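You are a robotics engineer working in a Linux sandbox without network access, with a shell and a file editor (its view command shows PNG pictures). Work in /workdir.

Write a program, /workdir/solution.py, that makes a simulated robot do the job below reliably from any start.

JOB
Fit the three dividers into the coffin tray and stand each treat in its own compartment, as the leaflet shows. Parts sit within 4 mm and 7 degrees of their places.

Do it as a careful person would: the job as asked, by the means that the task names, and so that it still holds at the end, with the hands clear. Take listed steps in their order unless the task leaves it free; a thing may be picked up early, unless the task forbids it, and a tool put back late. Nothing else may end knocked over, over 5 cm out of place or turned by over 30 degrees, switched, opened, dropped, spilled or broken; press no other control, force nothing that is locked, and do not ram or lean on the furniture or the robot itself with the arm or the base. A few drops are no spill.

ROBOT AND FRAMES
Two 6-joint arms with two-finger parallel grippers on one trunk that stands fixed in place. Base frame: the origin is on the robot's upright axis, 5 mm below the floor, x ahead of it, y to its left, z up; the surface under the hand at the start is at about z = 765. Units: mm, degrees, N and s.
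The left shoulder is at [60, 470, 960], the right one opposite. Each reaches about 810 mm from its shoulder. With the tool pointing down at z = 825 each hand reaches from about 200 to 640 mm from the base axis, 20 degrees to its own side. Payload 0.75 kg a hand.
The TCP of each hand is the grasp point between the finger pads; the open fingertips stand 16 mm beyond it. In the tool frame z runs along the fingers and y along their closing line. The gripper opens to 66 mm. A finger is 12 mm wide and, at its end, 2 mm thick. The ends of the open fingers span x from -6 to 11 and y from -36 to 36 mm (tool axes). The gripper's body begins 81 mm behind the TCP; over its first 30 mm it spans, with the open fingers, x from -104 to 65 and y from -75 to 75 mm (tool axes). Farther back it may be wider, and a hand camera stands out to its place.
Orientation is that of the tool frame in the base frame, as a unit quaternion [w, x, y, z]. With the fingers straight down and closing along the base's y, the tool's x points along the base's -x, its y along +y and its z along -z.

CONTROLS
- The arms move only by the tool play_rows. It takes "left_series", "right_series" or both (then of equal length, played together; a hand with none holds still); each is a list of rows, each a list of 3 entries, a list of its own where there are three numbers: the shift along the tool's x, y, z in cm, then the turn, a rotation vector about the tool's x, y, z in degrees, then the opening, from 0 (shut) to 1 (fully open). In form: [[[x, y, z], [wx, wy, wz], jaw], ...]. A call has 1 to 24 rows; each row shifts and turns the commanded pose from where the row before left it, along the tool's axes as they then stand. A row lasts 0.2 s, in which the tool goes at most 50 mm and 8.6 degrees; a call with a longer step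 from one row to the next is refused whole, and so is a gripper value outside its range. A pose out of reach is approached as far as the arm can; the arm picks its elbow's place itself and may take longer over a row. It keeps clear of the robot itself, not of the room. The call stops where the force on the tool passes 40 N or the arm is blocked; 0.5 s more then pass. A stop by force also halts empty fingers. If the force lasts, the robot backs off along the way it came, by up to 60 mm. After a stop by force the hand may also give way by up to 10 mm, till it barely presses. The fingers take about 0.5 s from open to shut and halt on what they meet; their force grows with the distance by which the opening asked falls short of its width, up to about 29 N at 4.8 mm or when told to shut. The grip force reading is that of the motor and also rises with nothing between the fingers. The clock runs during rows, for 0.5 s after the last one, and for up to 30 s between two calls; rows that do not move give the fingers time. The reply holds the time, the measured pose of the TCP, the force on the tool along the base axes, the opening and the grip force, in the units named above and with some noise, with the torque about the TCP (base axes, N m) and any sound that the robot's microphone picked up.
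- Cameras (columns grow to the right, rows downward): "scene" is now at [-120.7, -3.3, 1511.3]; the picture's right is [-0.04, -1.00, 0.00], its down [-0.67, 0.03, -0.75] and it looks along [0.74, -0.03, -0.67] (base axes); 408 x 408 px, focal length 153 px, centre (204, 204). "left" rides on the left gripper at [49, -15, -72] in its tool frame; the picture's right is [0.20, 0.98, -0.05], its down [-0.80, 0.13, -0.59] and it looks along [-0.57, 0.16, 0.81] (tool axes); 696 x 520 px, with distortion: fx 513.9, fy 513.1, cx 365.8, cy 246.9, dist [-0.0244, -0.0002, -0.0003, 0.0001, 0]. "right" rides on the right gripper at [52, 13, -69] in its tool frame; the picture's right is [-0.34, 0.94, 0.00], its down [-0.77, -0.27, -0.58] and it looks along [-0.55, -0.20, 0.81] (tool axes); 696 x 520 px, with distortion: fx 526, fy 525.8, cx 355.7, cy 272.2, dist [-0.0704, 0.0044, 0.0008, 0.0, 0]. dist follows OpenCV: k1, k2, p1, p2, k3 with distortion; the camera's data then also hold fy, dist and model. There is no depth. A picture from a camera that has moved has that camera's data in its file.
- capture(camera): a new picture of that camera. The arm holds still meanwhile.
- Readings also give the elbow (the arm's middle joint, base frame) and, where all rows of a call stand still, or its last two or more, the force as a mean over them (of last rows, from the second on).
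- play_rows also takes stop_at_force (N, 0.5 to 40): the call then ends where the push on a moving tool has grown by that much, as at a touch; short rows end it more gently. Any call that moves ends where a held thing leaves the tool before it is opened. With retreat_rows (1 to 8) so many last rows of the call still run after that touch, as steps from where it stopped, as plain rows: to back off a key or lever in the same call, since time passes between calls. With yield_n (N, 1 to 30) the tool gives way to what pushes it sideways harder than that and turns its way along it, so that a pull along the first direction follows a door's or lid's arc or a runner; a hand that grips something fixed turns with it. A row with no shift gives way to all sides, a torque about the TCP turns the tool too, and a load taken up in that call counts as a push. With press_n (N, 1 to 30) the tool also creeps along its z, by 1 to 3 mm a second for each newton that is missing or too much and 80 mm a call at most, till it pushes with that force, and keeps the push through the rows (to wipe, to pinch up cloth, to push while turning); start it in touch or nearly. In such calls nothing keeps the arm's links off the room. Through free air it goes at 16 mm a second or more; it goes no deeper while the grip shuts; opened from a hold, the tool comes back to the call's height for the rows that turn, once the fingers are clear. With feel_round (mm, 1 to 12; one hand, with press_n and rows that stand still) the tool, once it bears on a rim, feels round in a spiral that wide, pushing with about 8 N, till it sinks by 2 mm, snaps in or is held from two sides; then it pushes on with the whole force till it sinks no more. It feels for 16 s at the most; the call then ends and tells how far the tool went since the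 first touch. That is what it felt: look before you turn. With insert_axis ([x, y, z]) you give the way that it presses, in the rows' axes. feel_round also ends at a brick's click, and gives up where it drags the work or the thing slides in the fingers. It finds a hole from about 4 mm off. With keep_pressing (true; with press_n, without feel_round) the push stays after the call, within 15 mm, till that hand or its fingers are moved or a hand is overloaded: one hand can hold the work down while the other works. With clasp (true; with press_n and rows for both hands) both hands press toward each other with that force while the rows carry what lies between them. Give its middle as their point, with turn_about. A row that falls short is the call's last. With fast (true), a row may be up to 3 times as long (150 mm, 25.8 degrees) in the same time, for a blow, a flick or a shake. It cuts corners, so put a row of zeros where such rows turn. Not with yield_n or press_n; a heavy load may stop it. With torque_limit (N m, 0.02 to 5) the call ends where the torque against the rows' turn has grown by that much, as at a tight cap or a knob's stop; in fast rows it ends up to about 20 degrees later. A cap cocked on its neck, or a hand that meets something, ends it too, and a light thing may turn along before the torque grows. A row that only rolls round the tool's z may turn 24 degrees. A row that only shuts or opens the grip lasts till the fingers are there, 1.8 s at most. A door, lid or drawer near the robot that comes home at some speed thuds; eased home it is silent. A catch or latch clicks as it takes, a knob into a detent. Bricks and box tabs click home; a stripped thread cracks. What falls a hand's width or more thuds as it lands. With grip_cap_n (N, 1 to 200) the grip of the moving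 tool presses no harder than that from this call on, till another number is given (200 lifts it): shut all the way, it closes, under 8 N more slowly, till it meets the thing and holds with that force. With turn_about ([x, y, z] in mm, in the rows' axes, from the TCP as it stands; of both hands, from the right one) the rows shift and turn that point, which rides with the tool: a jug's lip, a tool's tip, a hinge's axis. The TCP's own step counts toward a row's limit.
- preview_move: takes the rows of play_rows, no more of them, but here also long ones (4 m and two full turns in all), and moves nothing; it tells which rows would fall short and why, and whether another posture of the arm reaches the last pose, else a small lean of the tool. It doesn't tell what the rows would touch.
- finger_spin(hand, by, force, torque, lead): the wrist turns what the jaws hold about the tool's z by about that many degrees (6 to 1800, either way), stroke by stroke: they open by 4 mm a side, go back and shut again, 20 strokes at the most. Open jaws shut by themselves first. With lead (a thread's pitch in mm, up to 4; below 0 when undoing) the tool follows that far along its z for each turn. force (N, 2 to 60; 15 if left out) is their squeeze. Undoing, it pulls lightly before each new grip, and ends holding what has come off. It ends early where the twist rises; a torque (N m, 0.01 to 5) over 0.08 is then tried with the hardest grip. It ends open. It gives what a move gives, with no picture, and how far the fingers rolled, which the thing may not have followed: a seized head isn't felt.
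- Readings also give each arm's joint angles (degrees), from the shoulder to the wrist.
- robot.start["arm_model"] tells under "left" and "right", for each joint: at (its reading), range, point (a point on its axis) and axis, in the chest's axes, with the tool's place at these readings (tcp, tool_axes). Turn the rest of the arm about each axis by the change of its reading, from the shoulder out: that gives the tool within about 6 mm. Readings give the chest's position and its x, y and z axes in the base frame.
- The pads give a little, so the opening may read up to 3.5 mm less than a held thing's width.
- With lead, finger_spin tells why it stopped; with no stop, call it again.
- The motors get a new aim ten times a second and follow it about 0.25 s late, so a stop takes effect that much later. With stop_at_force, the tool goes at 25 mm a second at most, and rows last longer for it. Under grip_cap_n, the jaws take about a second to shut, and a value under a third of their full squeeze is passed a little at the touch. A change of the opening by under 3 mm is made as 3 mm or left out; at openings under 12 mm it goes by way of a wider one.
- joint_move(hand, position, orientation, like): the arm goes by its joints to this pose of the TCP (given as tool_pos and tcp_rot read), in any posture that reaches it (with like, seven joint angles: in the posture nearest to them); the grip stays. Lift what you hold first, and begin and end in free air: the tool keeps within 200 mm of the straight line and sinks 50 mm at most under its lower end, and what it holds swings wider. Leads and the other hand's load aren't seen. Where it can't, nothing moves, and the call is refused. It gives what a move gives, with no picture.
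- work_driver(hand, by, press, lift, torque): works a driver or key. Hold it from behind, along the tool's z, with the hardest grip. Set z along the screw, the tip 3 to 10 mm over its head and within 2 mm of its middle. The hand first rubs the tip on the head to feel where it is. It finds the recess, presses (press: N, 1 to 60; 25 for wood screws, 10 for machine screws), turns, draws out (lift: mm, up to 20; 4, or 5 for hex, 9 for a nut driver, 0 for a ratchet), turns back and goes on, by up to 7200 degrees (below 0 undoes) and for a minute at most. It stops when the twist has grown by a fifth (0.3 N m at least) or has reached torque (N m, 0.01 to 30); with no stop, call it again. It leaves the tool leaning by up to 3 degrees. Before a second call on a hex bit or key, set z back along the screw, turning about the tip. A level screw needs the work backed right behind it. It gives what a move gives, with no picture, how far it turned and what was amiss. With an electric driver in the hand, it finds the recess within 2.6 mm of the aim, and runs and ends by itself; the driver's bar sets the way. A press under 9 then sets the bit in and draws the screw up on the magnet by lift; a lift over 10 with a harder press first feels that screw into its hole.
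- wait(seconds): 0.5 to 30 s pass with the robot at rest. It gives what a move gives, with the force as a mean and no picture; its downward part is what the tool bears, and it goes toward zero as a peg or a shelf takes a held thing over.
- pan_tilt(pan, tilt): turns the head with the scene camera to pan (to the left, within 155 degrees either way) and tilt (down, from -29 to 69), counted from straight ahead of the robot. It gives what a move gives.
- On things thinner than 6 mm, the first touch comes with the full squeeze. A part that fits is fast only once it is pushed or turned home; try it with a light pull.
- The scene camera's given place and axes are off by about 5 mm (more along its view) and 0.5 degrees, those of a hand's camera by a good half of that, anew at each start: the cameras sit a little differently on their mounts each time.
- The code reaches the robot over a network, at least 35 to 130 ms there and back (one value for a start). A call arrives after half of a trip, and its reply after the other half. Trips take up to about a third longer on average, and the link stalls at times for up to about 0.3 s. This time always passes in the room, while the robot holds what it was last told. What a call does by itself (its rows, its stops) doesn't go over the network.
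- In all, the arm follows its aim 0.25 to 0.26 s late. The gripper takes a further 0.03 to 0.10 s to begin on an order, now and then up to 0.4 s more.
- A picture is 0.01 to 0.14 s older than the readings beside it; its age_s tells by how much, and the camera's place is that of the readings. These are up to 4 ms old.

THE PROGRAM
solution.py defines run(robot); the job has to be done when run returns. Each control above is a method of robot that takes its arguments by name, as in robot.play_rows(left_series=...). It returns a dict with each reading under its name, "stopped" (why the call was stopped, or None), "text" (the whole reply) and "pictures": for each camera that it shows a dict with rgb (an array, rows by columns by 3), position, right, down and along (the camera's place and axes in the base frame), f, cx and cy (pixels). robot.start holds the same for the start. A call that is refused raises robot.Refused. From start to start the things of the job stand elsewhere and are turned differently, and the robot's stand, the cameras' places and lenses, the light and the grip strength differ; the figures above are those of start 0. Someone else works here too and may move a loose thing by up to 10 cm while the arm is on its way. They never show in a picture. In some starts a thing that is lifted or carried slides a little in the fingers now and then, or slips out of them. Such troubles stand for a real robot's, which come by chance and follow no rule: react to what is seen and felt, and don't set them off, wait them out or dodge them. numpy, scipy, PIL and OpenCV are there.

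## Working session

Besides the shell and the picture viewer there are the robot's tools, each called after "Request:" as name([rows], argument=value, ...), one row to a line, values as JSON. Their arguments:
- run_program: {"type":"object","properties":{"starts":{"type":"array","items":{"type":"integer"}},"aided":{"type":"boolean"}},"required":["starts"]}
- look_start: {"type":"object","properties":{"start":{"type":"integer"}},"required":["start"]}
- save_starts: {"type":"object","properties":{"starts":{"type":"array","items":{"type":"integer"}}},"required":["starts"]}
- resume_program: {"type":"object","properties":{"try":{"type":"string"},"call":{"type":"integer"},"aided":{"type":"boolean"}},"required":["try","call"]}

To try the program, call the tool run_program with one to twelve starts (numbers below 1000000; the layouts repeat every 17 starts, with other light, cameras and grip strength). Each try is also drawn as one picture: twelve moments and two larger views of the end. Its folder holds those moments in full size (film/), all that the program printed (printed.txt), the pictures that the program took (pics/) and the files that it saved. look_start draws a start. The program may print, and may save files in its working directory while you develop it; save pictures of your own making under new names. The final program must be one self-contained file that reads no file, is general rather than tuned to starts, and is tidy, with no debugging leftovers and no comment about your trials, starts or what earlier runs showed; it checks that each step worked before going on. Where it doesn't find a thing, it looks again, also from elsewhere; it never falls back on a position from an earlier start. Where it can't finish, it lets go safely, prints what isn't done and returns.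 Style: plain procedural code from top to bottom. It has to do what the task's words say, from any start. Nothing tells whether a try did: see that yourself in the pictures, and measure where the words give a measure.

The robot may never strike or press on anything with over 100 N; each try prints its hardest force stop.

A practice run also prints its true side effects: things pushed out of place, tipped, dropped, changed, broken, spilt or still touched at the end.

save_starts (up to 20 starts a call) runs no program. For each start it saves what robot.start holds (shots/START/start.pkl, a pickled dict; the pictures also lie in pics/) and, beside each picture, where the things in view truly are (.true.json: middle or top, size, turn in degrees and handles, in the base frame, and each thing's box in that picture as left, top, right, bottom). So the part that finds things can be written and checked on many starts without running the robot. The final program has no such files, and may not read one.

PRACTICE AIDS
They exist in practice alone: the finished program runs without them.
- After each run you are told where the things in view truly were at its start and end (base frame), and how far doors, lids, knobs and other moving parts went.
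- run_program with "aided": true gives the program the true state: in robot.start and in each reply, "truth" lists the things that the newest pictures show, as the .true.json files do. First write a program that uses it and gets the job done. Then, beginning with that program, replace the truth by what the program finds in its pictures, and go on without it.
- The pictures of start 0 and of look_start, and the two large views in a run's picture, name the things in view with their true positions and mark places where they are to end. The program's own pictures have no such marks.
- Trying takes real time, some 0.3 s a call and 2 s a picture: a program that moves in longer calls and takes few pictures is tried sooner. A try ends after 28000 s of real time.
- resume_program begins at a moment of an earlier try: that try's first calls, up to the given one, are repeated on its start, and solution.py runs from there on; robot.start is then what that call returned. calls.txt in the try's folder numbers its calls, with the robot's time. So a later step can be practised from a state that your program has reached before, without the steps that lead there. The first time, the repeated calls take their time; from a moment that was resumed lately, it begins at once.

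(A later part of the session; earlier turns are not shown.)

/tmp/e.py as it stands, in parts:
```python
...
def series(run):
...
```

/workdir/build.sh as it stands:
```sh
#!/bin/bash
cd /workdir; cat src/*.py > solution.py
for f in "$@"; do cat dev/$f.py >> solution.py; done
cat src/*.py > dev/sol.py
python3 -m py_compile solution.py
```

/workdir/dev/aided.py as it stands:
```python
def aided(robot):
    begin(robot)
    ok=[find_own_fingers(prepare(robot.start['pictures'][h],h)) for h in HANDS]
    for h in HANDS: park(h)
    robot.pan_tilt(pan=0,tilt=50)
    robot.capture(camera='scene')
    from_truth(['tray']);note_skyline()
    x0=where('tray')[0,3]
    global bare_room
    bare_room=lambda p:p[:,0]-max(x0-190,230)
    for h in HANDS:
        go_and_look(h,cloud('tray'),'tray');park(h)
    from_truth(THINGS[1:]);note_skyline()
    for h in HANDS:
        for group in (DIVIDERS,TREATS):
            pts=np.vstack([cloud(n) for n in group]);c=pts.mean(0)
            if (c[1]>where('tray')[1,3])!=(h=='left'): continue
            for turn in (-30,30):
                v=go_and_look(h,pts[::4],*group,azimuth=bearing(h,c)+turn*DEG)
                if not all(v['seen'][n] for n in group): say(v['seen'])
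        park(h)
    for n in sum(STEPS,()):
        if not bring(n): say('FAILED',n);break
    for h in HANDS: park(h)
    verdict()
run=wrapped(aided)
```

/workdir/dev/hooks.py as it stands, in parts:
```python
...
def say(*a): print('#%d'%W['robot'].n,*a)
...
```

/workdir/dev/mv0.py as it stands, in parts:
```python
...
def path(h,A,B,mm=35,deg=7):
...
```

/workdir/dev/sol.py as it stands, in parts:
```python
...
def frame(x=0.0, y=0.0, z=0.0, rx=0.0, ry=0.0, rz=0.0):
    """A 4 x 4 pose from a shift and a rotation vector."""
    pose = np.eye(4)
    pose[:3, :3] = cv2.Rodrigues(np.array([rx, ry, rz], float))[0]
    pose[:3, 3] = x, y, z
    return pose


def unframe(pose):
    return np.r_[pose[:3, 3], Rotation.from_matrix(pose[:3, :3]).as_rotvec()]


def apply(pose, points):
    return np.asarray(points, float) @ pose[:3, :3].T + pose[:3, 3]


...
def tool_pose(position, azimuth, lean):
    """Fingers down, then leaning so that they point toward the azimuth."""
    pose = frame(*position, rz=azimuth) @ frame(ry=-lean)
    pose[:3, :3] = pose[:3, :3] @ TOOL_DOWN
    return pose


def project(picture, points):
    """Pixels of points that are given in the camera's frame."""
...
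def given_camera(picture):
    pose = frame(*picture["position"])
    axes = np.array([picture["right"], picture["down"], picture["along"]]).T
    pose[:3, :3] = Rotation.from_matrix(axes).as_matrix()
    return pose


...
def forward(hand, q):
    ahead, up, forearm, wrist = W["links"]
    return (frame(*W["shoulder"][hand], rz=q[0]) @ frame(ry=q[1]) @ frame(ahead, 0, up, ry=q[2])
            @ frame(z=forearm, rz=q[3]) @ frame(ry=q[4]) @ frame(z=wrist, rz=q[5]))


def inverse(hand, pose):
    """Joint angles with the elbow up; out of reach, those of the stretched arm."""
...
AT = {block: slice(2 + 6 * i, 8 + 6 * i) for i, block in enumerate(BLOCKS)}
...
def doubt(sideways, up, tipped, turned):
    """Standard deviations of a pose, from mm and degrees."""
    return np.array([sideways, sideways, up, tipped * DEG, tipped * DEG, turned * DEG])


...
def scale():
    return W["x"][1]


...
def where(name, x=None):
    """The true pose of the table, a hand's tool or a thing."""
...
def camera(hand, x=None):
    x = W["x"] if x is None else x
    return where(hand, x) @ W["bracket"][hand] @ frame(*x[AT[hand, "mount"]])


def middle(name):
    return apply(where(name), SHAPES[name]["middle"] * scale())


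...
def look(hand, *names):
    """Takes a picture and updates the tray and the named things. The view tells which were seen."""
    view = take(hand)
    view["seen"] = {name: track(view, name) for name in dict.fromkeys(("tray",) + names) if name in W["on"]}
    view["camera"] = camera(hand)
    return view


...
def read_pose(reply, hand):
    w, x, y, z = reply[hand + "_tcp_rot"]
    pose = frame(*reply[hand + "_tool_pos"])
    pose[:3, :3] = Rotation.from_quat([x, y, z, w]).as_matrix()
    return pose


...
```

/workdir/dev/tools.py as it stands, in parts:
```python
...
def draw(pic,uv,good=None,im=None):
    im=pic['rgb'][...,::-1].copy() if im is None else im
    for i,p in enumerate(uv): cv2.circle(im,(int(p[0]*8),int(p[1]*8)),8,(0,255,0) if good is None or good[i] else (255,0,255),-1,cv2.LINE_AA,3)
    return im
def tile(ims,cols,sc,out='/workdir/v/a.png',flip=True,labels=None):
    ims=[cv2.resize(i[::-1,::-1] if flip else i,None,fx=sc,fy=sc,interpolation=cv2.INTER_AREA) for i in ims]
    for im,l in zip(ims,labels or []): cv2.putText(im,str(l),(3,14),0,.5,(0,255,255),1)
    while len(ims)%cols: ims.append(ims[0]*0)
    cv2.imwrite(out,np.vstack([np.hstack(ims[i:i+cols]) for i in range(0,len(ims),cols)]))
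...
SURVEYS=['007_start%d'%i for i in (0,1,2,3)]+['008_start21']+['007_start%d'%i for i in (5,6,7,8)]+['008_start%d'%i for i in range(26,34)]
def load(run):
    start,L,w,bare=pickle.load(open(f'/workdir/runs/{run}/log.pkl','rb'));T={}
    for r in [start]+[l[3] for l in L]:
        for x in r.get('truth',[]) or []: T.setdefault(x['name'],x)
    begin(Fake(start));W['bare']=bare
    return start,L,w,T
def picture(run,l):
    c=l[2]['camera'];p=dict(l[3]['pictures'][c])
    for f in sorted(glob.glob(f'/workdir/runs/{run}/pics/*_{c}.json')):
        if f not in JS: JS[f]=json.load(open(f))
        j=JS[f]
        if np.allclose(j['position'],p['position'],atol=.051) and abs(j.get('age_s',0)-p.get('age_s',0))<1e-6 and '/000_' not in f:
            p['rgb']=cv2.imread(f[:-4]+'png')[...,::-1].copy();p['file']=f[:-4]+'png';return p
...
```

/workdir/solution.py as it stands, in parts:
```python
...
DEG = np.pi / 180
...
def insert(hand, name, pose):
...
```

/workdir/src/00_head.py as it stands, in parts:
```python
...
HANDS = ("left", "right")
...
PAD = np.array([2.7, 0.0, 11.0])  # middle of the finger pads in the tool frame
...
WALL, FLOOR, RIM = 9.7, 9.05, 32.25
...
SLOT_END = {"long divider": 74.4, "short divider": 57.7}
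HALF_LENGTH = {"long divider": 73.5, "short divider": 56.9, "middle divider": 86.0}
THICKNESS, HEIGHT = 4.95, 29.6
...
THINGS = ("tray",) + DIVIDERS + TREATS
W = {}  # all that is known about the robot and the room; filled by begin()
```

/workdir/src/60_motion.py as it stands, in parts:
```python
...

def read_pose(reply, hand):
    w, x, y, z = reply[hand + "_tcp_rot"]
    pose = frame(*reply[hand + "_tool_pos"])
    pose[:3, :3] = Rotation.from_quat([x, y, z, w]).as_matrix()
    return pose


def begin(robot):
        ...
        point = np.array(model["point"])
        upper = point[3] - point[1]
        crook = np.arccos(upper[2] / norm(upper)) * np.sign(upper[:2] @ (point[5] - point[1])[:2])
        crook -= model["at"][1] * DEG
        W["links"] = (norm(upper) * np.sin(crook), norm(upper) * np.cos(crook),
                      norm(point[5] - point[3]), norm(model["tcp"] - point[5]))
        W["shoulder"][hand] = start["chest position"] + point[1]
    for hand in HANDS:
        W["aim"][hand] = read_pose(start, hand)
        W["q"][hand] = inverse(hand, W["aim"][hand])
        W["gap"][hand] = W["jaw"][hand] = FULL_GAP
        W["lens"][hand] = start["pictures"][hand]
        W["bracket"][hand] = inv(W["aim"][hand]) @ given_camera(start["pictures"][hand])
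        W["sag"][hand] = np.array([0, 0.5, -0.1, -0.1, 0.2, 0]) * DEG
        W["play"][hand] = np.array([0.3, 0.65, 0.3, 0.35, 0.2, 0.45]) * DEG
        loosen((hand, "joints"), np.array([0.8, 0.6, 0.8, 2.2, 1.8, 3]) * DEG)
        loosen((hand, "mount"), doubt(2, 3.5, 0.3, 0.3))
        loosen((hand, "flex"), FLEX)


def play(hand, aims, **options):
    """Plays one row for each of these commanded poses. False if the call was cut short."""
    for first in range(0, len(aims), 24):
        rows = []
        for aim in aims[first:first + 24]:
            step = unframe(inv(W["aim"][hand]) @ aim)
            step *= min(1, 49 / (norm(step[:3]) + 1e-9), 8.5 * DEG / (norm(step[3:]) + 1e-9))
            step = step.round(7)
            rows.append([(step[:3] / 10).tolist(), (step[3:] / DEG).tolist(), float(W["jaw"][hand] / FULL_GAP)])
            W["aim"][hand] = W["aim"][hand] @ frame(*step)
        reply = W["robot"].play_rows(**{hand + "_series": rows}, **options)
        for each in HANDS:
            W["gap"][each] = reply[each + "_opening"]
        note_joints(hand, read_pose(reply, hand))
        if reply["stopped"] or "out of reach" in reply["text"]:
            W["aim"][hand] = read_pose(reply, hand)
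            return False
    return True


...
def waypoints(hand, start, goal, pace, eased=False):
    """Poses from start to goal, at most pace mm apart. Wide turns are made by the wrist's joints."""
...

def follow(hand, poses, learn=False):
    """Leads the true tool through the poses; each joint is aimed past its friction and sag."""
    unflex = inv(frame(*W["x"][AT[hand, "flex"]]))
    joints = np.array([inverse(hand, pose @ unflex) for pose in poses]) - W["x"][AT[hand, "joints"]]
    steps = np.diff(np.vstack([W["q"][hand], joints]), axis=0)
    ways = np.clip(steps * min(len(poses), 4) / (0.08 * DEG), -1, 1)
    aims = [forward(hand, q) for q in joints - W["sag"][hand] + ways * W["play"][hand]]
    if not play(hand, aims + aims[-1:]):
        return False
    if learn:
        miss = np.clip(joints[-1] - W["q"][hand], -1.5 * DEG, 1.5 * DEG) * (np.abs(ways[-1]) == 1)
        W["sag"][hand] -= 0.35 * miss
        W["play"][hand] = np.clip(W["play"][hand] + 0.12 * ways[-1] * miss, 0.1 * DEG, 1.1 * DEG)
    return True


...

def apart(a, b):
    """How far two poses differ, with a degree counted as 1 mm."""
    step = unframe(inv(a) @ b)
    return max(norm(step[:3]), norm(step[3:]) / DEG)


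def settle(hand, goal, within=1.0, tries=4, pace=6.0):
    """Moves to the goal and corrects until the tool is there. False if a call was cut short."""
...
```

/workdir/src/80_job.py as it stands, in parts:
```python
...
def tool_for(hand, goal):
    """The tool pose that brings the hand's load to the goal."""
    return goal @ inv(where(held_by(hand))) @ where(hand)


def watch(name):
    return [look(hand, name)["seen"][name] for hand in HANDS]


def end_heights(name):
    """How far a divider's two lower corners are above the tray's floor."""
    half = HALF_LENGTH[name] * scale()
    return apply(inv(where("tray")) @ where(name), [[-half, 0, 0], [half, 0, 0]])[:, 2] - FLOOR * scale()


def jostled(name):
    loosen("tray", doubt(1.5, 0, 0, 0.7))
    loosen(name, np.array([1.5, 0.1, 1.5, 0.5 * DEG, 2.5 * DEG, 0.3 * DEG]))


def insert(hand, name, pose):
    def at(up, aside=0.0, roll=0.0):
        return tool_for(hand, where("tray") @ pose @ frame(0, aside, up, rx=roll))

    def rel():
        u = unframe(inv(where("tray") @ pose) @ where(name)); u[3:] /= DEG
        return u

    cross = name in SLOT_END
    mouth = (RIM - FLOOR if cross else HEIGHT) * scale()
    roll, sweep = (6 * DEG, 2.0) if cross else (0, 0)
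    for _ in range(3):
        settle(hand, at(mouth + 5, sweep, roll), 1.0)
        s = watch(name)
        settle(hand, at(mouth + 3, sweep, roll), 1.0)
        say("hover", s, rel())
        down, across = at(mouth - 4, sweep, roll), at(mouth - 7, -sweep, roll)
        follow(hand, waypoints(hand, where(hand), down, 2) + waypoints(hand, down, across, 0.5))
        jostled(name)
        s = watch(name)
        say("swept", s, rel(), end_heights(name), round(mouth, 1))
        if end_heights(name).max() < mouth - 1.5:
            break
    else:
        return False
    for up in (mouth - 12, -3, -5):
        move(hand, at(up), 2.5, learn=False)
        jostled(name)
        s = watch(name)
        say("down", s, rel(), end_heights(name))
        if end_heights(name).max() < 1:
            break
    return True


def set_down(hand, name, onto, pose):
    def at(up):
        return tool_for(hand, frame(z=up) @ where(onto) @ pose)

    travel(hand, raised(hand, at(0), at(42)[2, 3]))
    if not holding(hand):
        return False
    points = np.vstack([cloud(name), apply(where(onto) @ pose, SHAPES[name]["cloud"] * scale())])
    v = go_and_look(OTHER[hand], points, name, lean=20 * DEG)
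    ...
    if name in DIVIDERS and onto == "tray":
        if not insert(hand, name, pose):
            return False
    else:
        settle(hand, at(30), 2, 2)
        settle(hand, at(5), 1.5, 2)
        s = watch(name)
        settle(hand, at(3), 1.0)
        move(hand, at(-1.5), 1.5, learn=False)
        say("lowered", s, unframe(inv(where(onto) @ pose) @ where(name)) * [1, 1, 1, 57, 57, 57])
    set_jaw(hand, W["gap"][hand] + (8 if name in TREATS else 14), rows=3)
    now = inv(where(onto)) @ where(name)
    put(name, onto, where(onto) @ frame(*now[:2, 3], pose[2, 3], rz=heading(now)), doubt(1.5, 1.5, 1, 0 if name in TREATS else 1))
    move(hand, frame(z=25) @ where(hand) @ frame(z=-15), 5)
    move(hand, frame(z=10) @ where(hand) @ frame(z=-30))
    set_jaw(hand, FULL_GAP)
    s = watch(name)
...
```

View /workdir/v/a.png

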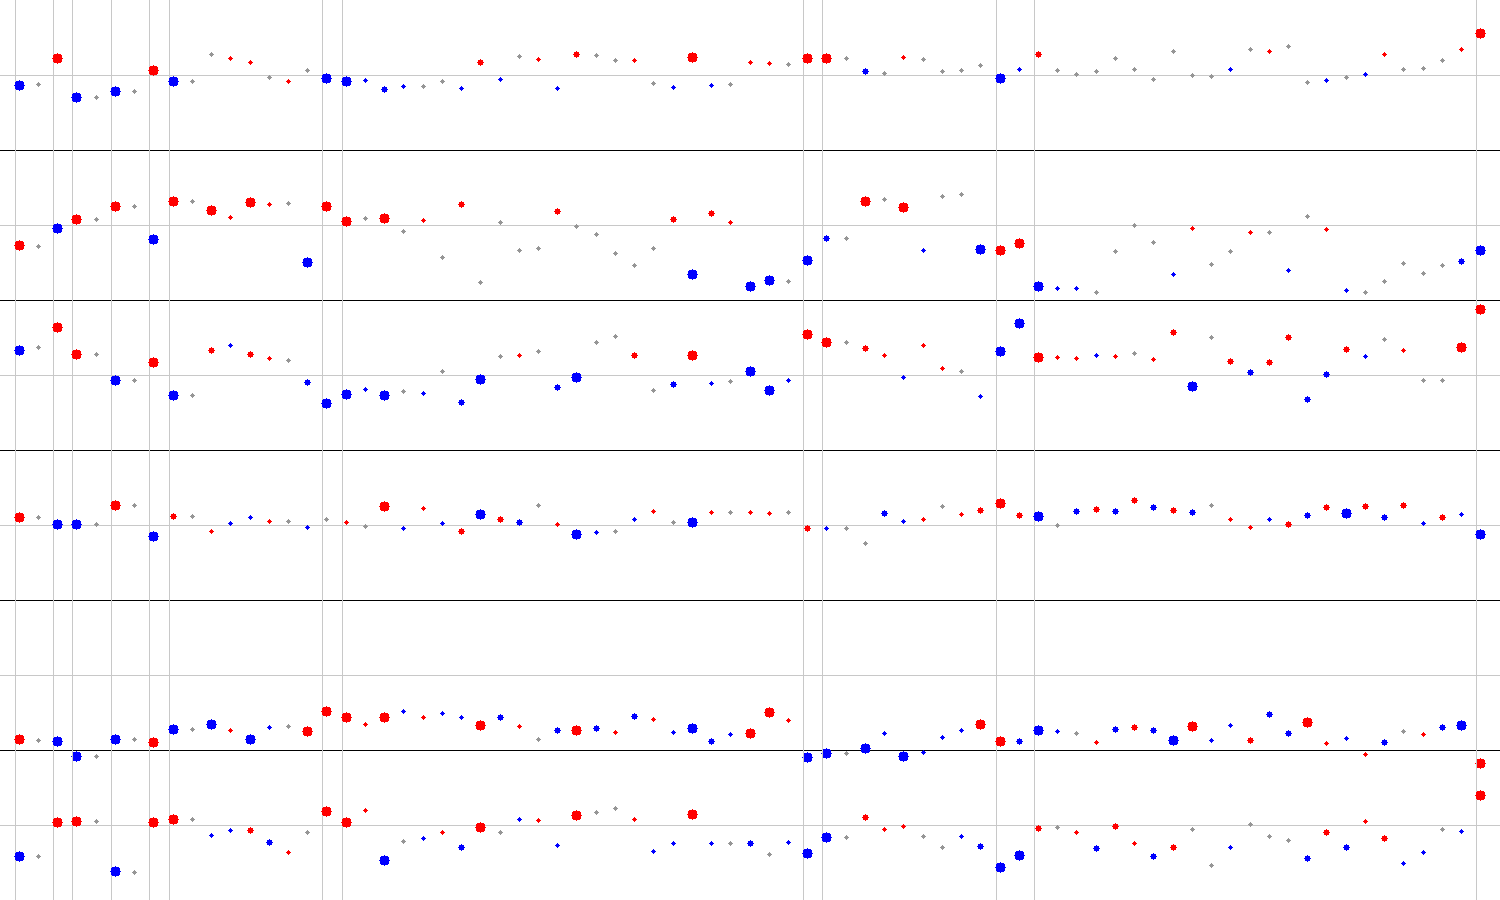

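```bash
cd /workdir && cat > /tmp/g.py <<'E'
import sys;sys.path.insert(0,'/tmp');from e import *
S=[s for s in series('009_start0') if s[1]=='left']
E=np.array([s[3] for s in S]);Tq=np.array([s[4] for s in S]);Q=np.array([s[2] for s in S])/DEG;n=np.array([s[0] for s in S])
k=(n>=103)&(n<138)
for j in (3,4):
    o=np.argsort((Q+E)[k,j]);print(j);print((Q+E)[k,j][o]);print(Q[k,j][o]);print(Tq[k,j][o])
X=E[k]-E[k].mean(0);print('lag1',(X[1:]*X[:-1]).mean(0)/X.var(0),X.std(0));print(np.corrcoef(X.T))
E
python3 /tmp/g.py; ls runs/006_start1; sed -n '/^def run/,$p' runs/006_start1/solution.py | head -40
```

```text
3
[ 9.35  9.41  9.49  9.52  9.53  9.63  9.64  9.73  9.76  9.8   9.88  9.89 10.07 10.16 10.26 10.38 10.44 10.48 10.78 10.85 10.85 10.97 11.31]
[ 9.21  9.2   9.47  9.21  9.59  9.48  9.32  9.49  9.4   9.36  9.53  9.37  9.79 10.18 10.06 10.37  9.93 10.25 10.41 10.37 10.44 10.33 10.84]
[ 0.14 -0.02  0.04 -0.01 -0.12  0.26 -0.08 -0.05 -0.06  0.16  0.01  0.07 -0.19 -0.03 -0.27  0.11  0.05  0.12 -0.14 -0.31  0.03 -0.17 -0.07]
4
[56.88 56.96 57.18 58.79 58.8  58.86 58.93 59.02 59.03 59.12 59.25 59.32 59.32 59.33 59.35 59.41 59.43 59.53 59.56 59.68 59.71 59.83 59.94]
[58.61 58.29 58.71 60.17 60.58 60.32 60.37 60.05 60.52 60.69 61.03 60.65 60.86 61.42 61.08 60.9  61.1  61.34 61.01 61.07 60.97 61.55 61.3 ]
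[-0.72 -1.87 -1.93  0.93 -1.   -0.06 -0.15 -0.7  -1.45  0.69 -1.02 -0.56 -1.25 -0.02 -1.02 -1.7  -0.49  1.74 -1.38 -0.46  1.81  1.54  1.61]
lag1 [ 0.14  0.37 -0.25  0.23 -0.05 -0.04] [0.3  0.63 0.43 0.18 0.22 0.33]
[[ 1.   -0.1   0.39 -0.48  0.16  0.36]
 [-0.1   1.   -0.53  0.08  0.5  -0.09]
 [ 0.39 -0.53  1.    0.23 -0.33 -0.14]
 [-0.48  0.08  0.23  1.   -0.23 -0.31]
 [ 0.16  0.5  -0.33 -0.23  1.   -0.08]
 [ 0.36 -0.09 -0.14 -0.31 -0.08  1.  ]]
calls.txt
film
film.png
log.pkl
pics
printed.txt
solution.py
def run(robot):
    init(robot);park(robot,'left')
    h='right';T=down([400,-30,900],50,10);mv(robot,h,T);q=ik(h,T)
    for k in range(12): play(robot,h,[T])
    for k in range(8): note(('go',h,T),robot.wait(seconds=1))
    for j in range(6):
        for a in list(np.arange(1,9))+list(np.arange(7,-9,-1))+list(np.arange(-7,1)):
            play(robot,h,[fk(h,q+np.radians(np.eye(6)[j]*a*[.1,.2,.2,.2,.2,.2][j]))])
    done()
```

```bash
cd /workdir && cat > /tmp/h.py <<'E'
import sys;sys.path.insert(0,'/workdir/dev')
from tools import *
def twists(h,q):
    B=inv(forward(h,q));return np.array([unframe(forward(h,q+e)@B) for e in np.eye(6)*1e-5]).T/1e-5
SAG=np.array([0,.4,-.2,0,1.3,0])*DEG;PLAY=np.array([.35,.75,.5,.08,.08,.45])*DEG
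def data(run):
    start,L,w,T=load(run);q={h:inverse(h,read_pose(start,h)) for h in HANDS};aim={h:forward(h,q[h]-SAG) for h in HANDS};out={h:[] for h in HANDS}
    for n,k,a,r,_ in L:
        if k!='play_rows': continue
        h='left' if 'left_series' in a else 'right';A=[inverse(h,aim[h])]
        for row in a[h+'_series']:
            aim[h]=aim[h]@frame(*(np.array(row[0])*10),*(np.array(row[1])*DEG))
            if norm(row[0])>1e-4: A.append(inverse(h,aim[h]))
        if r['stopped'] or 'out of reach' in r['text']: break
        q1=inverse(h,read_pose(r,h));d=q1-q[h];q[h]=q1
        if len(A)<2: continue
        big=np.abs(d).max()>8*DEG
        last=A[-1]-A[max(0,len(A)-5)]
        way=np.sign(last)*(np.abs(last)>2.5*PLAY+.4*DEG) if big else np.sign(d)*(np.abs(d)>.1*DEG)
        out[h].append((q1,A[-1]-q1,way,np.abs(d).max(),inv(twists(h,q1)),frame(*read_pose(start,h)[:3,3])))
    return list(out.values())
D=[d for run in SURVEYS+sys.argv[1:] for d in data(run)]
def ev(rig=1,qs=.3,qw=.02,rn=.18,show=False):
    I={0:[],1:[]};fin=[]
    for d in D:
        p=d[0][5][:3,3];Ad=np.eye(6);Ad[:3,3:]=np.cross(np.eye(3),p)
        s=np.r_[np.zeros(6),SAG,PLAY];P=np.diag(np.r_[np.zeros(6),[.3*DEG]*6,.25*PLAY]**2);P[:6,:6]=rig*Ad@np.diag(doubt(3,4,.3,.3)**2)@Ad.T
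        for q,e,way,mv,Ji,_ in d:
            P[6:12,6:12]+=np.eye(6)*((qs*DEG)**2*min(mv,1)+(qw*DEG)**2)
            H=np.c_[-Ji,-np.eye(6),np.diag(way)];R=np.diag((rn*DEG)**2+(way==0)*(.8*s[12:])**2)
            v=e-H@s;I[int(mv>8*DEG)].append(np.where(way!=0,v/DEG,np.nan));K=P@H.T@inv(H@P@H.T+R);s=s+K@v;P=P-K@H@P
        fin.append(s[6:]/DEG)
    print(rig,qs,qw,'small',np.sqrt(np.nanmean(np.square(I[0]),0)),'big',np.sqrt(np.nanmean(np.square(I[1]),0)))
    if show: print(np.mean(fin,0),np.std(fin,0),np.array(fin[-2:]),sep='\n')
ev(show=True);ev(rig=0);ev(qs=.1);ev(qs=.6);ev(qw=.06);ev(rig=0,qs=.6,qw=.06)
E
python3 /tmp/h.py 009_start0
```

```text
1 0.3 0.02 small [0.15 0.29 0.35 0.23 0.26 0.29] big [0.3  0.72 0.38 0.73 0.36 0.7 ]
[-0.06  0.18  0.17 -0.12  0.45  0.07  0.33  0.43  0.48  0.08  0.08  0.42]
[0.19 0.25 0.35 0.23 0.39 0.27 0.03 0.1  0.05 0.   0.01 0.05]
[[-0.46  0.41 -0.3   0.06  1.19 -0.09  0.29  0.63  0.36  0.07  0.05  0.28]
 [-0.16  0.51 -0.31  0.07  0.79  0.08  0.33  0.29  0.5   0.09  0.08  0.46]]
0 0.3 0.02 small [0.15 0.3  0.33 0.22 0.26 0.27] big [0.38 0.68 0.61 1.21 0.55 1.08]
1 0.1 0.02 small [0.14 0.3  0.36 0.22 0.26 0.27] big [0.29 0.69 0.38 0.68 0.35 0.67]
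1 0.6 0.02 small [0.17 0.28 0.36 0.24 0.27 0.3 ] big [0.31 0.79 0.39 0.79 0.39 0.75]
1 0.3 0.06 small [0.16 0.29 0.36 0.23 0.26 0.29] big [0.3  0.72 0.38 0.73 0.36 0.7 ]
0 0.6 0.06 small [0.17 0.29 0.36 0.24 0.27 0.29] big [0.42 0.77 0.63 1.31 0.59 1.18]
```

```bash
cd /workdir && sed -i 's/^ev(show=True).*//' /tmp/h.py && cat >> /tmp/h.py <<'E'
KP=np.array([80,80,80,10,10,10.])*1000
def load_cols(h,q):
    Tw=twists(h,q);P=forward(h,q);g=np.array([0,0,-1.])
    cols=[np.r_[g,np.cross(P[:3,3],g)]]+[np.r_[0,0,0,np.cross(P[:3,i]*100,g)] for i in range(3)]
    return Tw.T@np.array(cols).T/KP[:,None]
rows=[];ys=[];ws=[];N=len(D)
for i,d in enumerate(D):
    for q,e,way,mv,Ji,_ in d:
        H=np.zeros((6,10+6*N));H[:,:4]=-load_cols(HANDS[i%2],q);H[:,4:10]=np.diag(way);H[:,10+6*i:16+6*i]=-Ji
        rows.append(H);ys.append(e);ws.append(1/np.sqrt((.2*DEG)**2+(way==0)*(.8*PLAY)**2))
A=np.vstack(rows);y=np.concatenate(ys);w=np.concatenate(ws);s=np.linalg.lstsq(A*w[:,None],y*w,rcond=None)[0]
r=((y-A@s)/DEG).reshape(-1,6);print(s[:4],s[4:10]/DEG,r.std(0))
Wy=np.array([x[2] for d in D for x in d]);print(np.nanstd(np.where(Wy!=0,r,np.nan),0),r.mean(0))
for i in range(0,12):
    run=SURVEYS[i//2];h=HANDS[i%2];start=load(run)[0];q=inverse(h,read_pose(start,h));a=frame(*s[10+6*i:16+6*i])@forward(h,q-SAG)
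    print(a[:3,3],unframe(a@inv(tool_pose(a[:3,3],0,0)))[3:]/DEG,(q-inverse(h,a))/DEG,load_cols(h,q)@s[:4]/DEG)
E
python3 /tmp/h.py 009_start0
```

```text
[ 2.87  0.03 -0.03 -4.98] [0.31 0.43 0.44 0.09 0.08 0.28] [0.18 0.34 0.29 0.18 0.23 0.27]
[0.16 0.23 0.23 0.18 0.23 0.25] [ 0.    0.03 -0.02 -0.    0.01  0.01]
[ 322.42  145.81 1053.65] [-0.04  0.05 -0.16] [-0.03  0.92  0.29  0.    0.17  0.05] [-0.    0.87  0.62  0.02 -0.01 -0.  ]
[ 361.39 -209.89 1012.79] [ 0.09 -0.05  0.28] [ 0.06  0.75  0.49 -0.05  0.07 -0.  ] [-0.    0.82  0.61  0.   -0.03 -0.  ]
[ 344.11   82.09 1045.35] [-0.14  0.12 -0.11] [-0.14  1.13  0.28  0.22  0.03 -0.1 ] [ 0.    1.    0.61  0.02 -0.01 -0.  ]
[ 369.11 -245.53 1050.15] [-0.08  0.06  0.09] [-0.04  0.78  0.34 -0.02  0.09 -0.17] [ 0.    0.79  0.61  0.   -0.03 -0.  ]
[ 302.84  742.28 1031.11] [-0.32  0.07  0.12] [ 0.06  0.54  0.58  0.17  0.14 -0.06] [-0.    0.75  0.61 -0.   -0.04  0.  ]
[ 394.97 -133.77  974.1 ] [ 0.07 -0.13  0.36] [-0.1   0.87  0.72  0.04  0.01 -0.08] [ 0.    0.98  0.61  0.   -0.04 -0.  ]
[396.37 604.88 969.73] [-0.27  0.39  0.22] [-0.14  0.71  0.11  0.09  0.21 -0.07] [-0.    0.75  0.58  0.01 -0.03 -0.  ]
[ 362.81 -360.19 1096.17] [ 0.16 -0.11 -0.03] [ 0.02  0.59  0.53  0.02  0.08 -0.01] [-0.    0.66  0.61  0.01 -0.03 -0.  ]
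[ 287.77   17.08 1051.86] [-0.1  -0.14 -0.27] [-0.01  1.29  0.02 -0.08  0.12  0.15] [-0.    1.05  0.6   0.02 -0.   -0.  ]
[ 328.62 -259.5  1084.1 ] [-0.04 -0.02 -0.15] [-0.05  0.45  0.79  0.07 -0.1  -0.2 ] [-0.    0.7   0.61  0.   -0.03 -0.  ]
[ 274.16   95.34 1081.47] [ 0.02  0.18 -0.15] [-0.08  0.52  0.83  0.22 -0.18 -0.09] [ 0.    0.89  0.61  0.02 -0.   -0.  ]
[ 381.01 -172.    997.94] [-0.16 -0.19  0.35] [-0.    0.82  0.47  0.2   0.04 -0.13] [ 0.    0.9   0.61  0.   -0.03 -0.  ]
```

```bash
cd /workdir && sed -i 's/80,80,80,10,10,10\./80,80,80,40,40,10./; s/range(0,12)/range(0)/' /tmp/h.py && cat >> /tmp/h.py <<'E'
start,L,w,T=load('008_start26');h='left';q=inverse(h,read_pose(L[10][3],h))
for k in (0,1):
  aim=forward(h,q-k*load_cols(h,q)@s[:4])
  for l in L[11:17]:
    if l[1]=='play_rows':
        for row in l[2][h+'_series']: aim=aim@frame(*(np.array(row[0])*10),*(np.array(row[1])*DEG))
        q1=inverse(h,read_pose(l[3],h));print(k,(inverse(h,aim)-q1+load_cols(h,q1)@s[:4])/DEG)
E
python3 /tmp/h.py 009_start0
```

```text
[ 2.83  0.31 -0.03 -2.37] [0.31 0.43 0.43 0.09 0.08 0.28] [0.18 0.33 0.29 0.18 0.23 0.27]
[0.16 0.22 0.23 0.18 0.23 0.25] [ 0.    0.03 -0.02 -0.01  0.01  0.01]
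0 [0.   0.69 0.57 0.   0.1  0.02]
0 [-0.41  1.74 -0.68 -0.45  0.13 -0.42]
0 [-0.41  1.73 -0.61 -0.42  0.08 -0.46]
0 [-0.52  0.25 -0.04  0.73 -0.19 -0.87]
1 [ 0. -0. -0. -0.  0. -0.]
1 [-0.41  1.04 -1.38 -0.06  0.35 -0.45]
1 [-0.41  1.02 -1.3  -0.03  0.3  -0.48]
1 [-0.03 -0.18 -0.26 -0.17 -0.48 -0.18]
```

```bash
cd /workdir && python3 - <<'E'
p='src/60_motion.py';s=open(p).read()
s=s.replace('''def read_pose(''','''STIFFNESS = np.array([80, 80, 80, 40, 40, 10]) * 1000.0  # N mm per radian
HAND_WEIGHT, HAND_CENTRE = 2.85, (11, 0, -84)  # the load that the motors don't know of


def yielding(hand, q, force, point):
    """How far the joints give way to a downward force at a point of the tool."""
    height = apply(forward(hand, q), point)[2]
    sinks = [height - apply(forward(hand, q + step), point)[2] for step in 1e-5 * np.eye(6)]
    return force * np.array(sinks) / 1e-5 / STIFFNESS


def resting_aim(hand):
    """The command under which the arm stands where it is."""
    q = W["q"][hand]
    return forward(hand, q - yielding(hand, q, HAND_WEIGHT, HAND_CENTRE))


def read_pose(''')
s=s.replace('''        W["aim"][hand] = read_pose(start, hand)
        W["q"][hand] = inverse(hand, W["aim"][hand])
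''','''        W["q"][hand] = inverse(hand, read_pose(start, hand))
        W["aim"][hand] = resting_aim(hand)
''').replace('inv(W["aim"][hand]) @ given_camera(start','inv(read_pose(start, hand)) @ given_camera(start')
s=s.replace('np.array([0, 0.5, -0.1, -0.1, 0.2, 0]) * DEG','np.zeros(6)').replace('[0.3, 0.65, 0.3, 0.35, 0.2, 0.45]','[0.31, 0.55, 0.43, 0.08, 0.08, 0.3]')
s=s.replace('W["aim"][hand] = read_pose(reply, hand)','W["aim"][hand] = resting_aim(hand)')
a=s.index('def follow');b=s.index('def apart')
s=s[:a]+'''def learn_lag(hand, before):
    """Refines each joint's sag and friction by how it trails its aim after a short, free move."""
    q, play_width = W["q"][hand], W["play"][hand]
    lag = inverse(hand, W["aim"][hand]) - inverse(hand, resting_aim(hand)) + W["sag"][hand]
    way = np.sign(q - before) * (np.abs(q - before) > 0.12 * DEG)
    surprise = np.clip(lag - np.where(way, way * play_width, lag.clip(-play_width, play_width)), -DEG, DEG)
    W["sag"][hand] -= 0.2 * surprise
    W["play"][hand] = np.clip(play_width + 0.1 * way * surprise, 0.03 * DEG, DEG)


def follow(hand, poses, push=0.0):
    """Leads the true tool through the poses, aiming each joint past its sag and friction.

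    With push, it comes to bear down with so many newtons on the way.
    """
    unflex = inv(frame(*W["x"][AT[hand, "flex"]]))
    joints = np.array([inverse(hand, pose @ unflex) for pose in poses]) - W["x"][AT[hand, "joints"]]
    steps = np.diff(np.vstack([W["q"][hand], joints]), axis=0)
    ways = np.clip(steps * min(len(poses), 6) / (0.12 * DEG), -1, 1) ** 3
    aims = []
    for row, (q, way) in enumerate(zip(joints, ways), 1):
        lead = way * W["play"][hand] - W["sag"][hand] - yielding(hand, q, HAND_WEIGHT, HAND_CENTRE)
        aims.append(forward(hand, q + lead + yielding(hand, q, push * row / len(poses), PAD)))
    return play(hand, aims + aims[-1:])


def move(hand, goal, pace=8.0, push=0.0):
    """A short, straight move."""
    before = W["q"][hand]
    done = follow(hand, waypoints(hand, where(hand), goal, pace), push)
    if done and not push:
        learn_lag(hand, before)
    return done


'''+s[b:]
open(p,'w').write(s)
p='src/80_job.py';s=open(p).read()
a=s.index('def insert');b=s.index('def set_down')
s=s[:a]+'''def insert(hand, name, pose):
    near = np.sign(apply(inv(where(name)) @ where(hand), PAD)[0])
    half = HALF_LENGTH[name] * scale()

    def at(up, along=0.0, aside=0.0, roll=0.0, far_up=0.0, far_aside=0.0):
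        turn = frame(near * (half + along), aside, up, 0, near * far_up / half / 2, -near * far_aside / half / 2)
        return tool_for(hand, where("tray") @ pose @ turn @ frame(-near * half, rx=roll * DEG))

    def rel():
        u = unframe(inv(where("tray") @ pose) @ where(name)); u[3:] /= DEG
        return u

    cross = name in SLOT_END
    mouth = (RIM - FLOOR if cross else HEIGHT) * scale()
    if cross:
        route = [(3, -1.5, 1.5, 6, 2, 1.5), (-2.5, -1.5, 1.5, 6, 2, 1.5), (-4, -1.5, -3, 6, 2, 4),
                 (-4, 2.5, -2, 6, 1, 3), (-5, 2, -1.5, 6, 0, -3), (-6, -1, -1, 6, 0, -1)]
    else:
        route = [(3, 0, 0), (-6, 0, 0)]
    for _ in range(3):
        settle(hand, at(mouth + 6, *route[0][1:]), 1.5, 2)
        s = watch(name)
        settle(hand, at(mouth + 3, *route[0][1:]), 1.2)
        r0 = rel()
        poses = [where(hand)] + [at(mouth + up, *rest) for up, *rest in route[1:]]
        follow(hand, [p for a, b in zip(poses, poses[1:]) for p in waypoints(hand, a, b, 1.2)], push=0.7)
        jostled(name)
        s = watch(name)
        say("hover", r0, "swept", s, rel(), end_heights(name)[::-int(near)] - mouth)
        if end_heights(name).max() < mouth - 1.5:
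            break
    else:
        return False
    for up, push in ((mouth - 13, 0.5), (-2, 2), (-2, 5)):
        move(hand, at(up), 2.5, push)
        jostled(name)
        s = watch(name)
        say("down", s, rel(), end_heights(name))
        if end_heights(name).max() < 1:
            break
    return True


'''+s[b:]
s=s.replace('move(hand, at(-1.5), 1.5, learn=False)','move(hand, at(-1), 1.5, push=0.5)')
open(p,'w').write(s)
E
./build.sh hooks aided
```

```text
(no output)
```

Request:
run_program(starts=[0,1], aided=true)

```text
start 0: the program ran to its end; ended at 547 s after 335 calls; force stops 0; side effects: none; picture: runs/010_start0/film.png
truly, at the start (base frame, mm): coffin tray middle [409.0, 60.0, 782.0], turned -84.0 degrees; long cross divider middle [399.0, 330.0, 786.0], turned 151.0 degrees; short cross divider middle [440.0, 403.0, 786.0], turned 151.0 degrees; middle divider middle [420.0, 366.0, 786.0], turned 151.0 degrees; meringue ghost middle [365.0, -226.0, 798.0], turned -66.0 degrees; lime marshmallow middle [371.0, -160.0, 791.0], turned -81.0 degrees; mini cupcake middle [508.0, -235.0, 797.0], turned 86.0 degrees; cobweb brownie middle [416.0, -225.0, 788.0], turned -94.0 degrees; pumpkin cake middle [494.0, -142.0, 793.0], turned 84.0 degrees; white serving slab middle [425.0, -205.0, 769.0], turned -83.0 degrees; divider holder middle [420.0, 366.0, 772.0], turned -119.0 degrees; sweets board leaflet middle [681.0, -83.0, 892.0], turned -89.0 degrees
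truly, at the end (base frame, mm): coffin tray middle [406.0, 66.0, 782.0], turned -86.0 degrees; long cross divider middle [402.0, 118.0, 789.0], turned 4.0 degrees; short cross divider middle [408.0, 27.0, 789.0], turned -176.0 degrees; middle divider middle [403.0, 103.0, 789.0], turned -86.0 degrees; meringue ghost middle [428.0, 155.0, 799.0], turned -86.0 degrees; lime marshmallow middle [370.0, 150.0, 792.0], turned -25.0 degrees; mini cupcake middle [436.0, 75.0, 797.0], turned 154.0 degrees; cobweb brownie middle [376.0, 68.0, 789.0], turned 36.0 degrees; pumpkin cake middle [410.0, -18.0, 794.0], turned 110.0 degrees; divider holder middle [420.0, 367.0, 772.0], turned -119.0 degrees; pizza box lid middle [491.0, 657.0, 804.0], turned to -0.0 degrees (shut 0.0, open 125.0); pizza box middle [474.0, 656.0, 785.0], turned 92.0 degrees; white serving slab middle [425.0, -205.0, 769.0], turned -83.0 degrees; flask cap middle [708.0, 391.0, 986.0], turned 79.0 degrees
truly, parts that move: pizza box lid turns from 0 (shut) to 125 (open) degrees: -0 at the start, -0 to -0 on the way, -0 at the end; straw box flap turns from 0 (shut) to 88 (open) degrees: 0 at the start, 0 to 0 on the way, 0 at the end
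 gap 3.8 of 4.9
#122 carried {'tray': True, 'middle divider': True} {'tray': True, 'middle divider': None} in hand [-0.2 -0.2  0.1  0.5  0.1  0.6]
#130 hover [ 0.9  0.3 33.1  0.2 -0.4 -0. ] swept [None, True] [-0.7 -1.7 19.6 -0.4  0.5  0.1] [-10.7  -9.1]
#133 down [None, True] [-0.4 -1.  15.6 -0.2  0.   0.2] [15.6 15.6]
#136 down [None, True] [-1.  -1.4  0.2 -0.4  0.6  0.4] [ 1.2 -0.7]
#139 down [None, True] [-0.9 -1.2  0.2  0.1  0.5  0.4] [ 1.  -0.5]
#145 released [True, True] [-6.6 -0.9 -0.5  0.2  0.1 -0. ]
#155 picked ghost right (30, 0, 0) err [-0.2  0.   0.5] gap 29.3 of 29.9
#163 carried {'tray': True, 'ghost': True} {'tray': True, 'ghost': True} in hand [-0.2 -0.6  0.4 -1.5 -1.1  0. ]
#169 lowered [True, True] [ 0.8  0.  -0.1  0.2 -0.   0.1]
#175 released [True, True] [ 0.8 -0.2  0.3  0.9 -0.2 -0. ]
#184 picked ghost left (270, 0, 0) err [ 1.3 -0.6  0.4] gap 30.6 of 29.9
#192 carried {'tray': True, 'ghost': True} {'tray': True, 'ghost': True} in hand [-0.1  0.7 -1.1 -0.2  0.   0. ]
#200 lowered [True, True] [-1.4 -1.9 -2.  -0.2  0.4  0.2]
#206 released [True, True] [-1.2 -1.5 -0.6  0.9  0.3  0.2]
#216 picked marshmallow left (15, 40, 0) err [-0.8 -0.3 -1.2] gap 25.9 of 32.9
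#223 carried {'tray': True, 'marshmallow': True} {'tray': True, 'marshmallow': True} in hand [ 2.5  0.8  0.7  1.2 -0.4  0. ]
#231 lowered [True, True] [ 0.3  0.2 -0.4  0.1 -0.1  0.1]
#237 released [True, True] [-0.7 -1.2  0.6 -0.8 -0.5  0.2]
#247 picked cupcake right (225, 30, 0) err [ 0.2 -0.   1.2] gap 32.4 of 36.8
#254 carried {'tray': True, 'cupcake': True} {'tray': True, 'cupcake': True} in hand [-1.9  0.1 -0.7  1.6  1.   0. ]
#262 lowered [True, True] [ 0.7 -1.4 -0.7 -0.3 -0.1  0.3]
#268 released [True, True] [ 1.6 -1.2  0.8  0.8  0.1  0.1]
#278 picked brownie right (0, 20, 0) err [1.1 0.4 0.4] gap 31.8 of 35.8
#285 carried {'tray': True, 'brownie': True} {'tray': True, 'brownie': True} in hand [ 1.3  0.2 -0.5  0.9 -1.7  0. ]
#293 lowered [True, True] [-0.3  0.3 -1.8  0.  -0.1  0.4]
#299 released [True, True] [-0.5 -0.2  0.6 -0.4  0.7  0. ]
#310 picked pumpkin right (90, -10, 0) err [ 0.3 -0.2 -0.8] gap 33.8 of 38.8
#316 carried {'tray': True, 'pumpkin': True} {'tray': True, 'pumpkin': True} in hand [ -0.   -2.8  -3.7 -14.6   2.3   0. ]
#325 lowered [True, True] [-0.3 -1.1 -0.  -0.1 -0.2 -0. ]
#331 released [True, True] [ 0.   2.1 -1.   0.5  0.4  0.1]
VERDICT OK lon 0.5/0/0 sho 1.1/0/0 mid 1.4/0/0 mar 0.5/0/0 gho 1.7/0/0 bro 1.1/0/0 cup 2.0/0/0 pum 1.9/0/0
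cpu 23 calls 335

start 1: the program ran to its end; ended at 203 s after 118 calls; force stops 0; side effects: coffin short is still touched; picture: runs/010_start1/film.png
truly, at the start (base frame, mm): coffin tray middle [468.0, -138.0, 774.0], turned -69.0 degrees; long cross divider middle [469.0, -422.0, 778.0], turned 160.0 degrees; short cross divider middle [485.0, -343.0, 778.0], turned 160.0 degrees; middle divider middle [471.0, -380.0, 778.0], turned 160.0 degrees; meringue ghost middle [553.0, 84.0, 790.0], turned -81.0 degrees; lime marshmallow middle [424.0, 108.0, 784.0], turned 169.0 degrees; mini cupcake middle [420.0, 50.0, 789.0], turned -84.0 degrees; cobweb brownie middle [554.0, 158.0, 781.0], turned -71.0 degrees; pumpkin cake middle [488.0, 108.0, 786.0], turned 17.0 degrees; white serving slab middle [481.0, 110.0, 762.0], turned -77.0 degrees; divider holder middle [471.0, -380.0, 765.0], turned -110.0 degrees; sweets board leaflet middle [730.0, -299.0, 891.0], turned -94.0 degrees
truly, at the end (base frame, mm): coffin tray middle [467.0, -138.0, 774.0], turned -69.0 degrees; long cross divider middle [448.0, -92.0, 781.0], turned -159.0 degrees; short cross divider middle [278.0, -472.0, 991.0], turned 0.0 degrees; middle divider middle [471.0, -380.0, 778.0], turned 160.0 degrees; meringue ghost middle [553.0, 84.0, 790.0], turned -81.0 degrees; lime marshmallow middle [424.0, 108.0, 784.0], turned 169.0 degrees; mini cupcake middle [420.0, 50.0, 789.0], turned -84.0 degrees; pumpkin cake middle [488.0, 108.0, 786.0], turned 17.0 degrees; divider holder middle [471.0, -380.0, 765.0], turned -110.0 degrees; pizza box lid middle [598.0, 453.0, 796.0], turned to -0.0 degrees (shut 0.0, open 125.0); pizza box middle [582.0, 454.0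, 778.0], turned 87.0 degrees
truly, parts that move: pizza box lid turns from 0 (shut) to 125 (open) degrees: -0 at the start, -0 to -0 on the way, -0 at the end; straw box flap turns from 0 (shut) to 88 (open) degrees: 0 at the start, 0 to 0 on the way, 0 at the end
#37 picked long divider right (180, 5, -16) err [ 1.  -1.3  2.2] gap 3.6 of 4.7
#44 carried {'tray': True, 'long divider': True} {'tray': True, 'long divider': True} in hand [ 0.9  0.   1.7  0.  -0.3 -0.1]
#55 hover [ 0.8  2.5 26.3  5.8 -0.8  0.7] swept [True, True] [ 0.4  0.4 15.2  5.8 -0.1 -0.1] [-6.9 -6.7]
#58 down [True, True] [ 0.2  0.3  3.5  0.4 -0.5 -0.3] [2.8 4.1]
#61 down [True, True] [ 0.  -0.5 -0.3  0.2 -0.1 -0.3] [-0.5 -0.1]
#67 released [True, True] [ 0.7 -0.8  0.1 -0.2 -0.2 -0.2]
#77 picked short divider right (0, 0, -16) err [ 0.8 -0.7  0. ] gap 3.6 of 4.7
#86 carried {'tray': True, 'short divider': True} {'tray': True, 'short divider': True} in hand [ 0.3 -0.  -0.1  0.2  0.1  0. ]
#96 hover [ 1.   3.2 25.3  6.3 -0.9  0.8] swept [True, True] [ 4.2  2.3 18.3  6.  -4.8 -0.4] [-8.3  0.8]
#106 hover [ 1.1  2.7 25.7  5.9 -0.9  0.8] swept [True, True] [ 0.5  1.2 22.1  6.2 -0.2 -0.2] [-0.   0.2]
#115 hover [ 1.1  3.1 26.6  6.2 -1.3  0.7] swept [True, True] [ 0.2  1.6 21.9  6.1 -0.1 -0.5] [-0.1 -0.1]
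#115 FAILED short divider
VERDICT FAIL lon 1.4/0/0 sho 415.2/21/5 mid 274.3/131/0 mar 179.8/0/0 gho 161.9/12/0 bro 323.5/0/0 cup 187.8/0/0 pum 320.9/0/0
cpu 8 calls 118
```

```bash
cd /workdir && cat > dev/show.py <<'E'
# usage: show.py run name zoom cols calls...   (replays look at these captures, draws fitted edges round the named thing)
import sys;sys.path.insert(0,'/workdir/dev')
from tools import *
run,name,zoom,cols=sys.argv[1],[n for n in THINGS if n.startswith(sys.argv[2])][0],float(sys.argv[3]),int(sys.argv[4])
start,L,w,T=load(run);ims=[];fits=[];of=sol.fit_thing
def ft(view,n,*a):
    f=of(view,n,*a)
    if f: fits.append((n,f))
    return f
sol.fit_thing=ft;labels=[]
for c in sys.argv[5:]:
    raw=c.endswith('r');c=int(c.rstrip('r'))
    l=[l for l in L if l[0]<=c and l[1]=='capture' and l[2]['camera']!='scene'][-1];h=l[2]['camera'];p=picture(run,l);W.update(pickle.loads(pickle.dumps(l[4])))
    W['robot'].capture=lambda camera:{'pictures':{h:p}};fits.clear();v=look(h,name)
    m=project(p,apply(inv(camera(h)),middle(name))) if zoom>1 and name in W['on'] else np.array([348,260]);wd=min(1600//cols,int(696*zoom));ht=wd*3//4
    A=np.array([[-zoom,0,wd/2+zoom*m[0]],[0,-zoom,ht/2+zoom*m[1]]]);im=cv2.warpAffine(p['rgb'][...,::-1].copy(),A,(wd,ht),flags=cv2.INTER_CUBIC)
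    if not raw:
        for n,f in fits: draw(p,f['uv']@A[:,:2].T+A[:,2],f['good'],im)
    ims.append(im);labels.append('%d%s '%(l[0],h[0])+' '.join('%s %.2f/%d'%(n[:2],f['quality'],len(f['good'])) for n,f in fits))
tile(ims,cols,1,flip=False,labels=labels)
E
python3 dev/show.py 010_start1 sho 1.6 2 95 96 114 115
```

```text
(no output)
```

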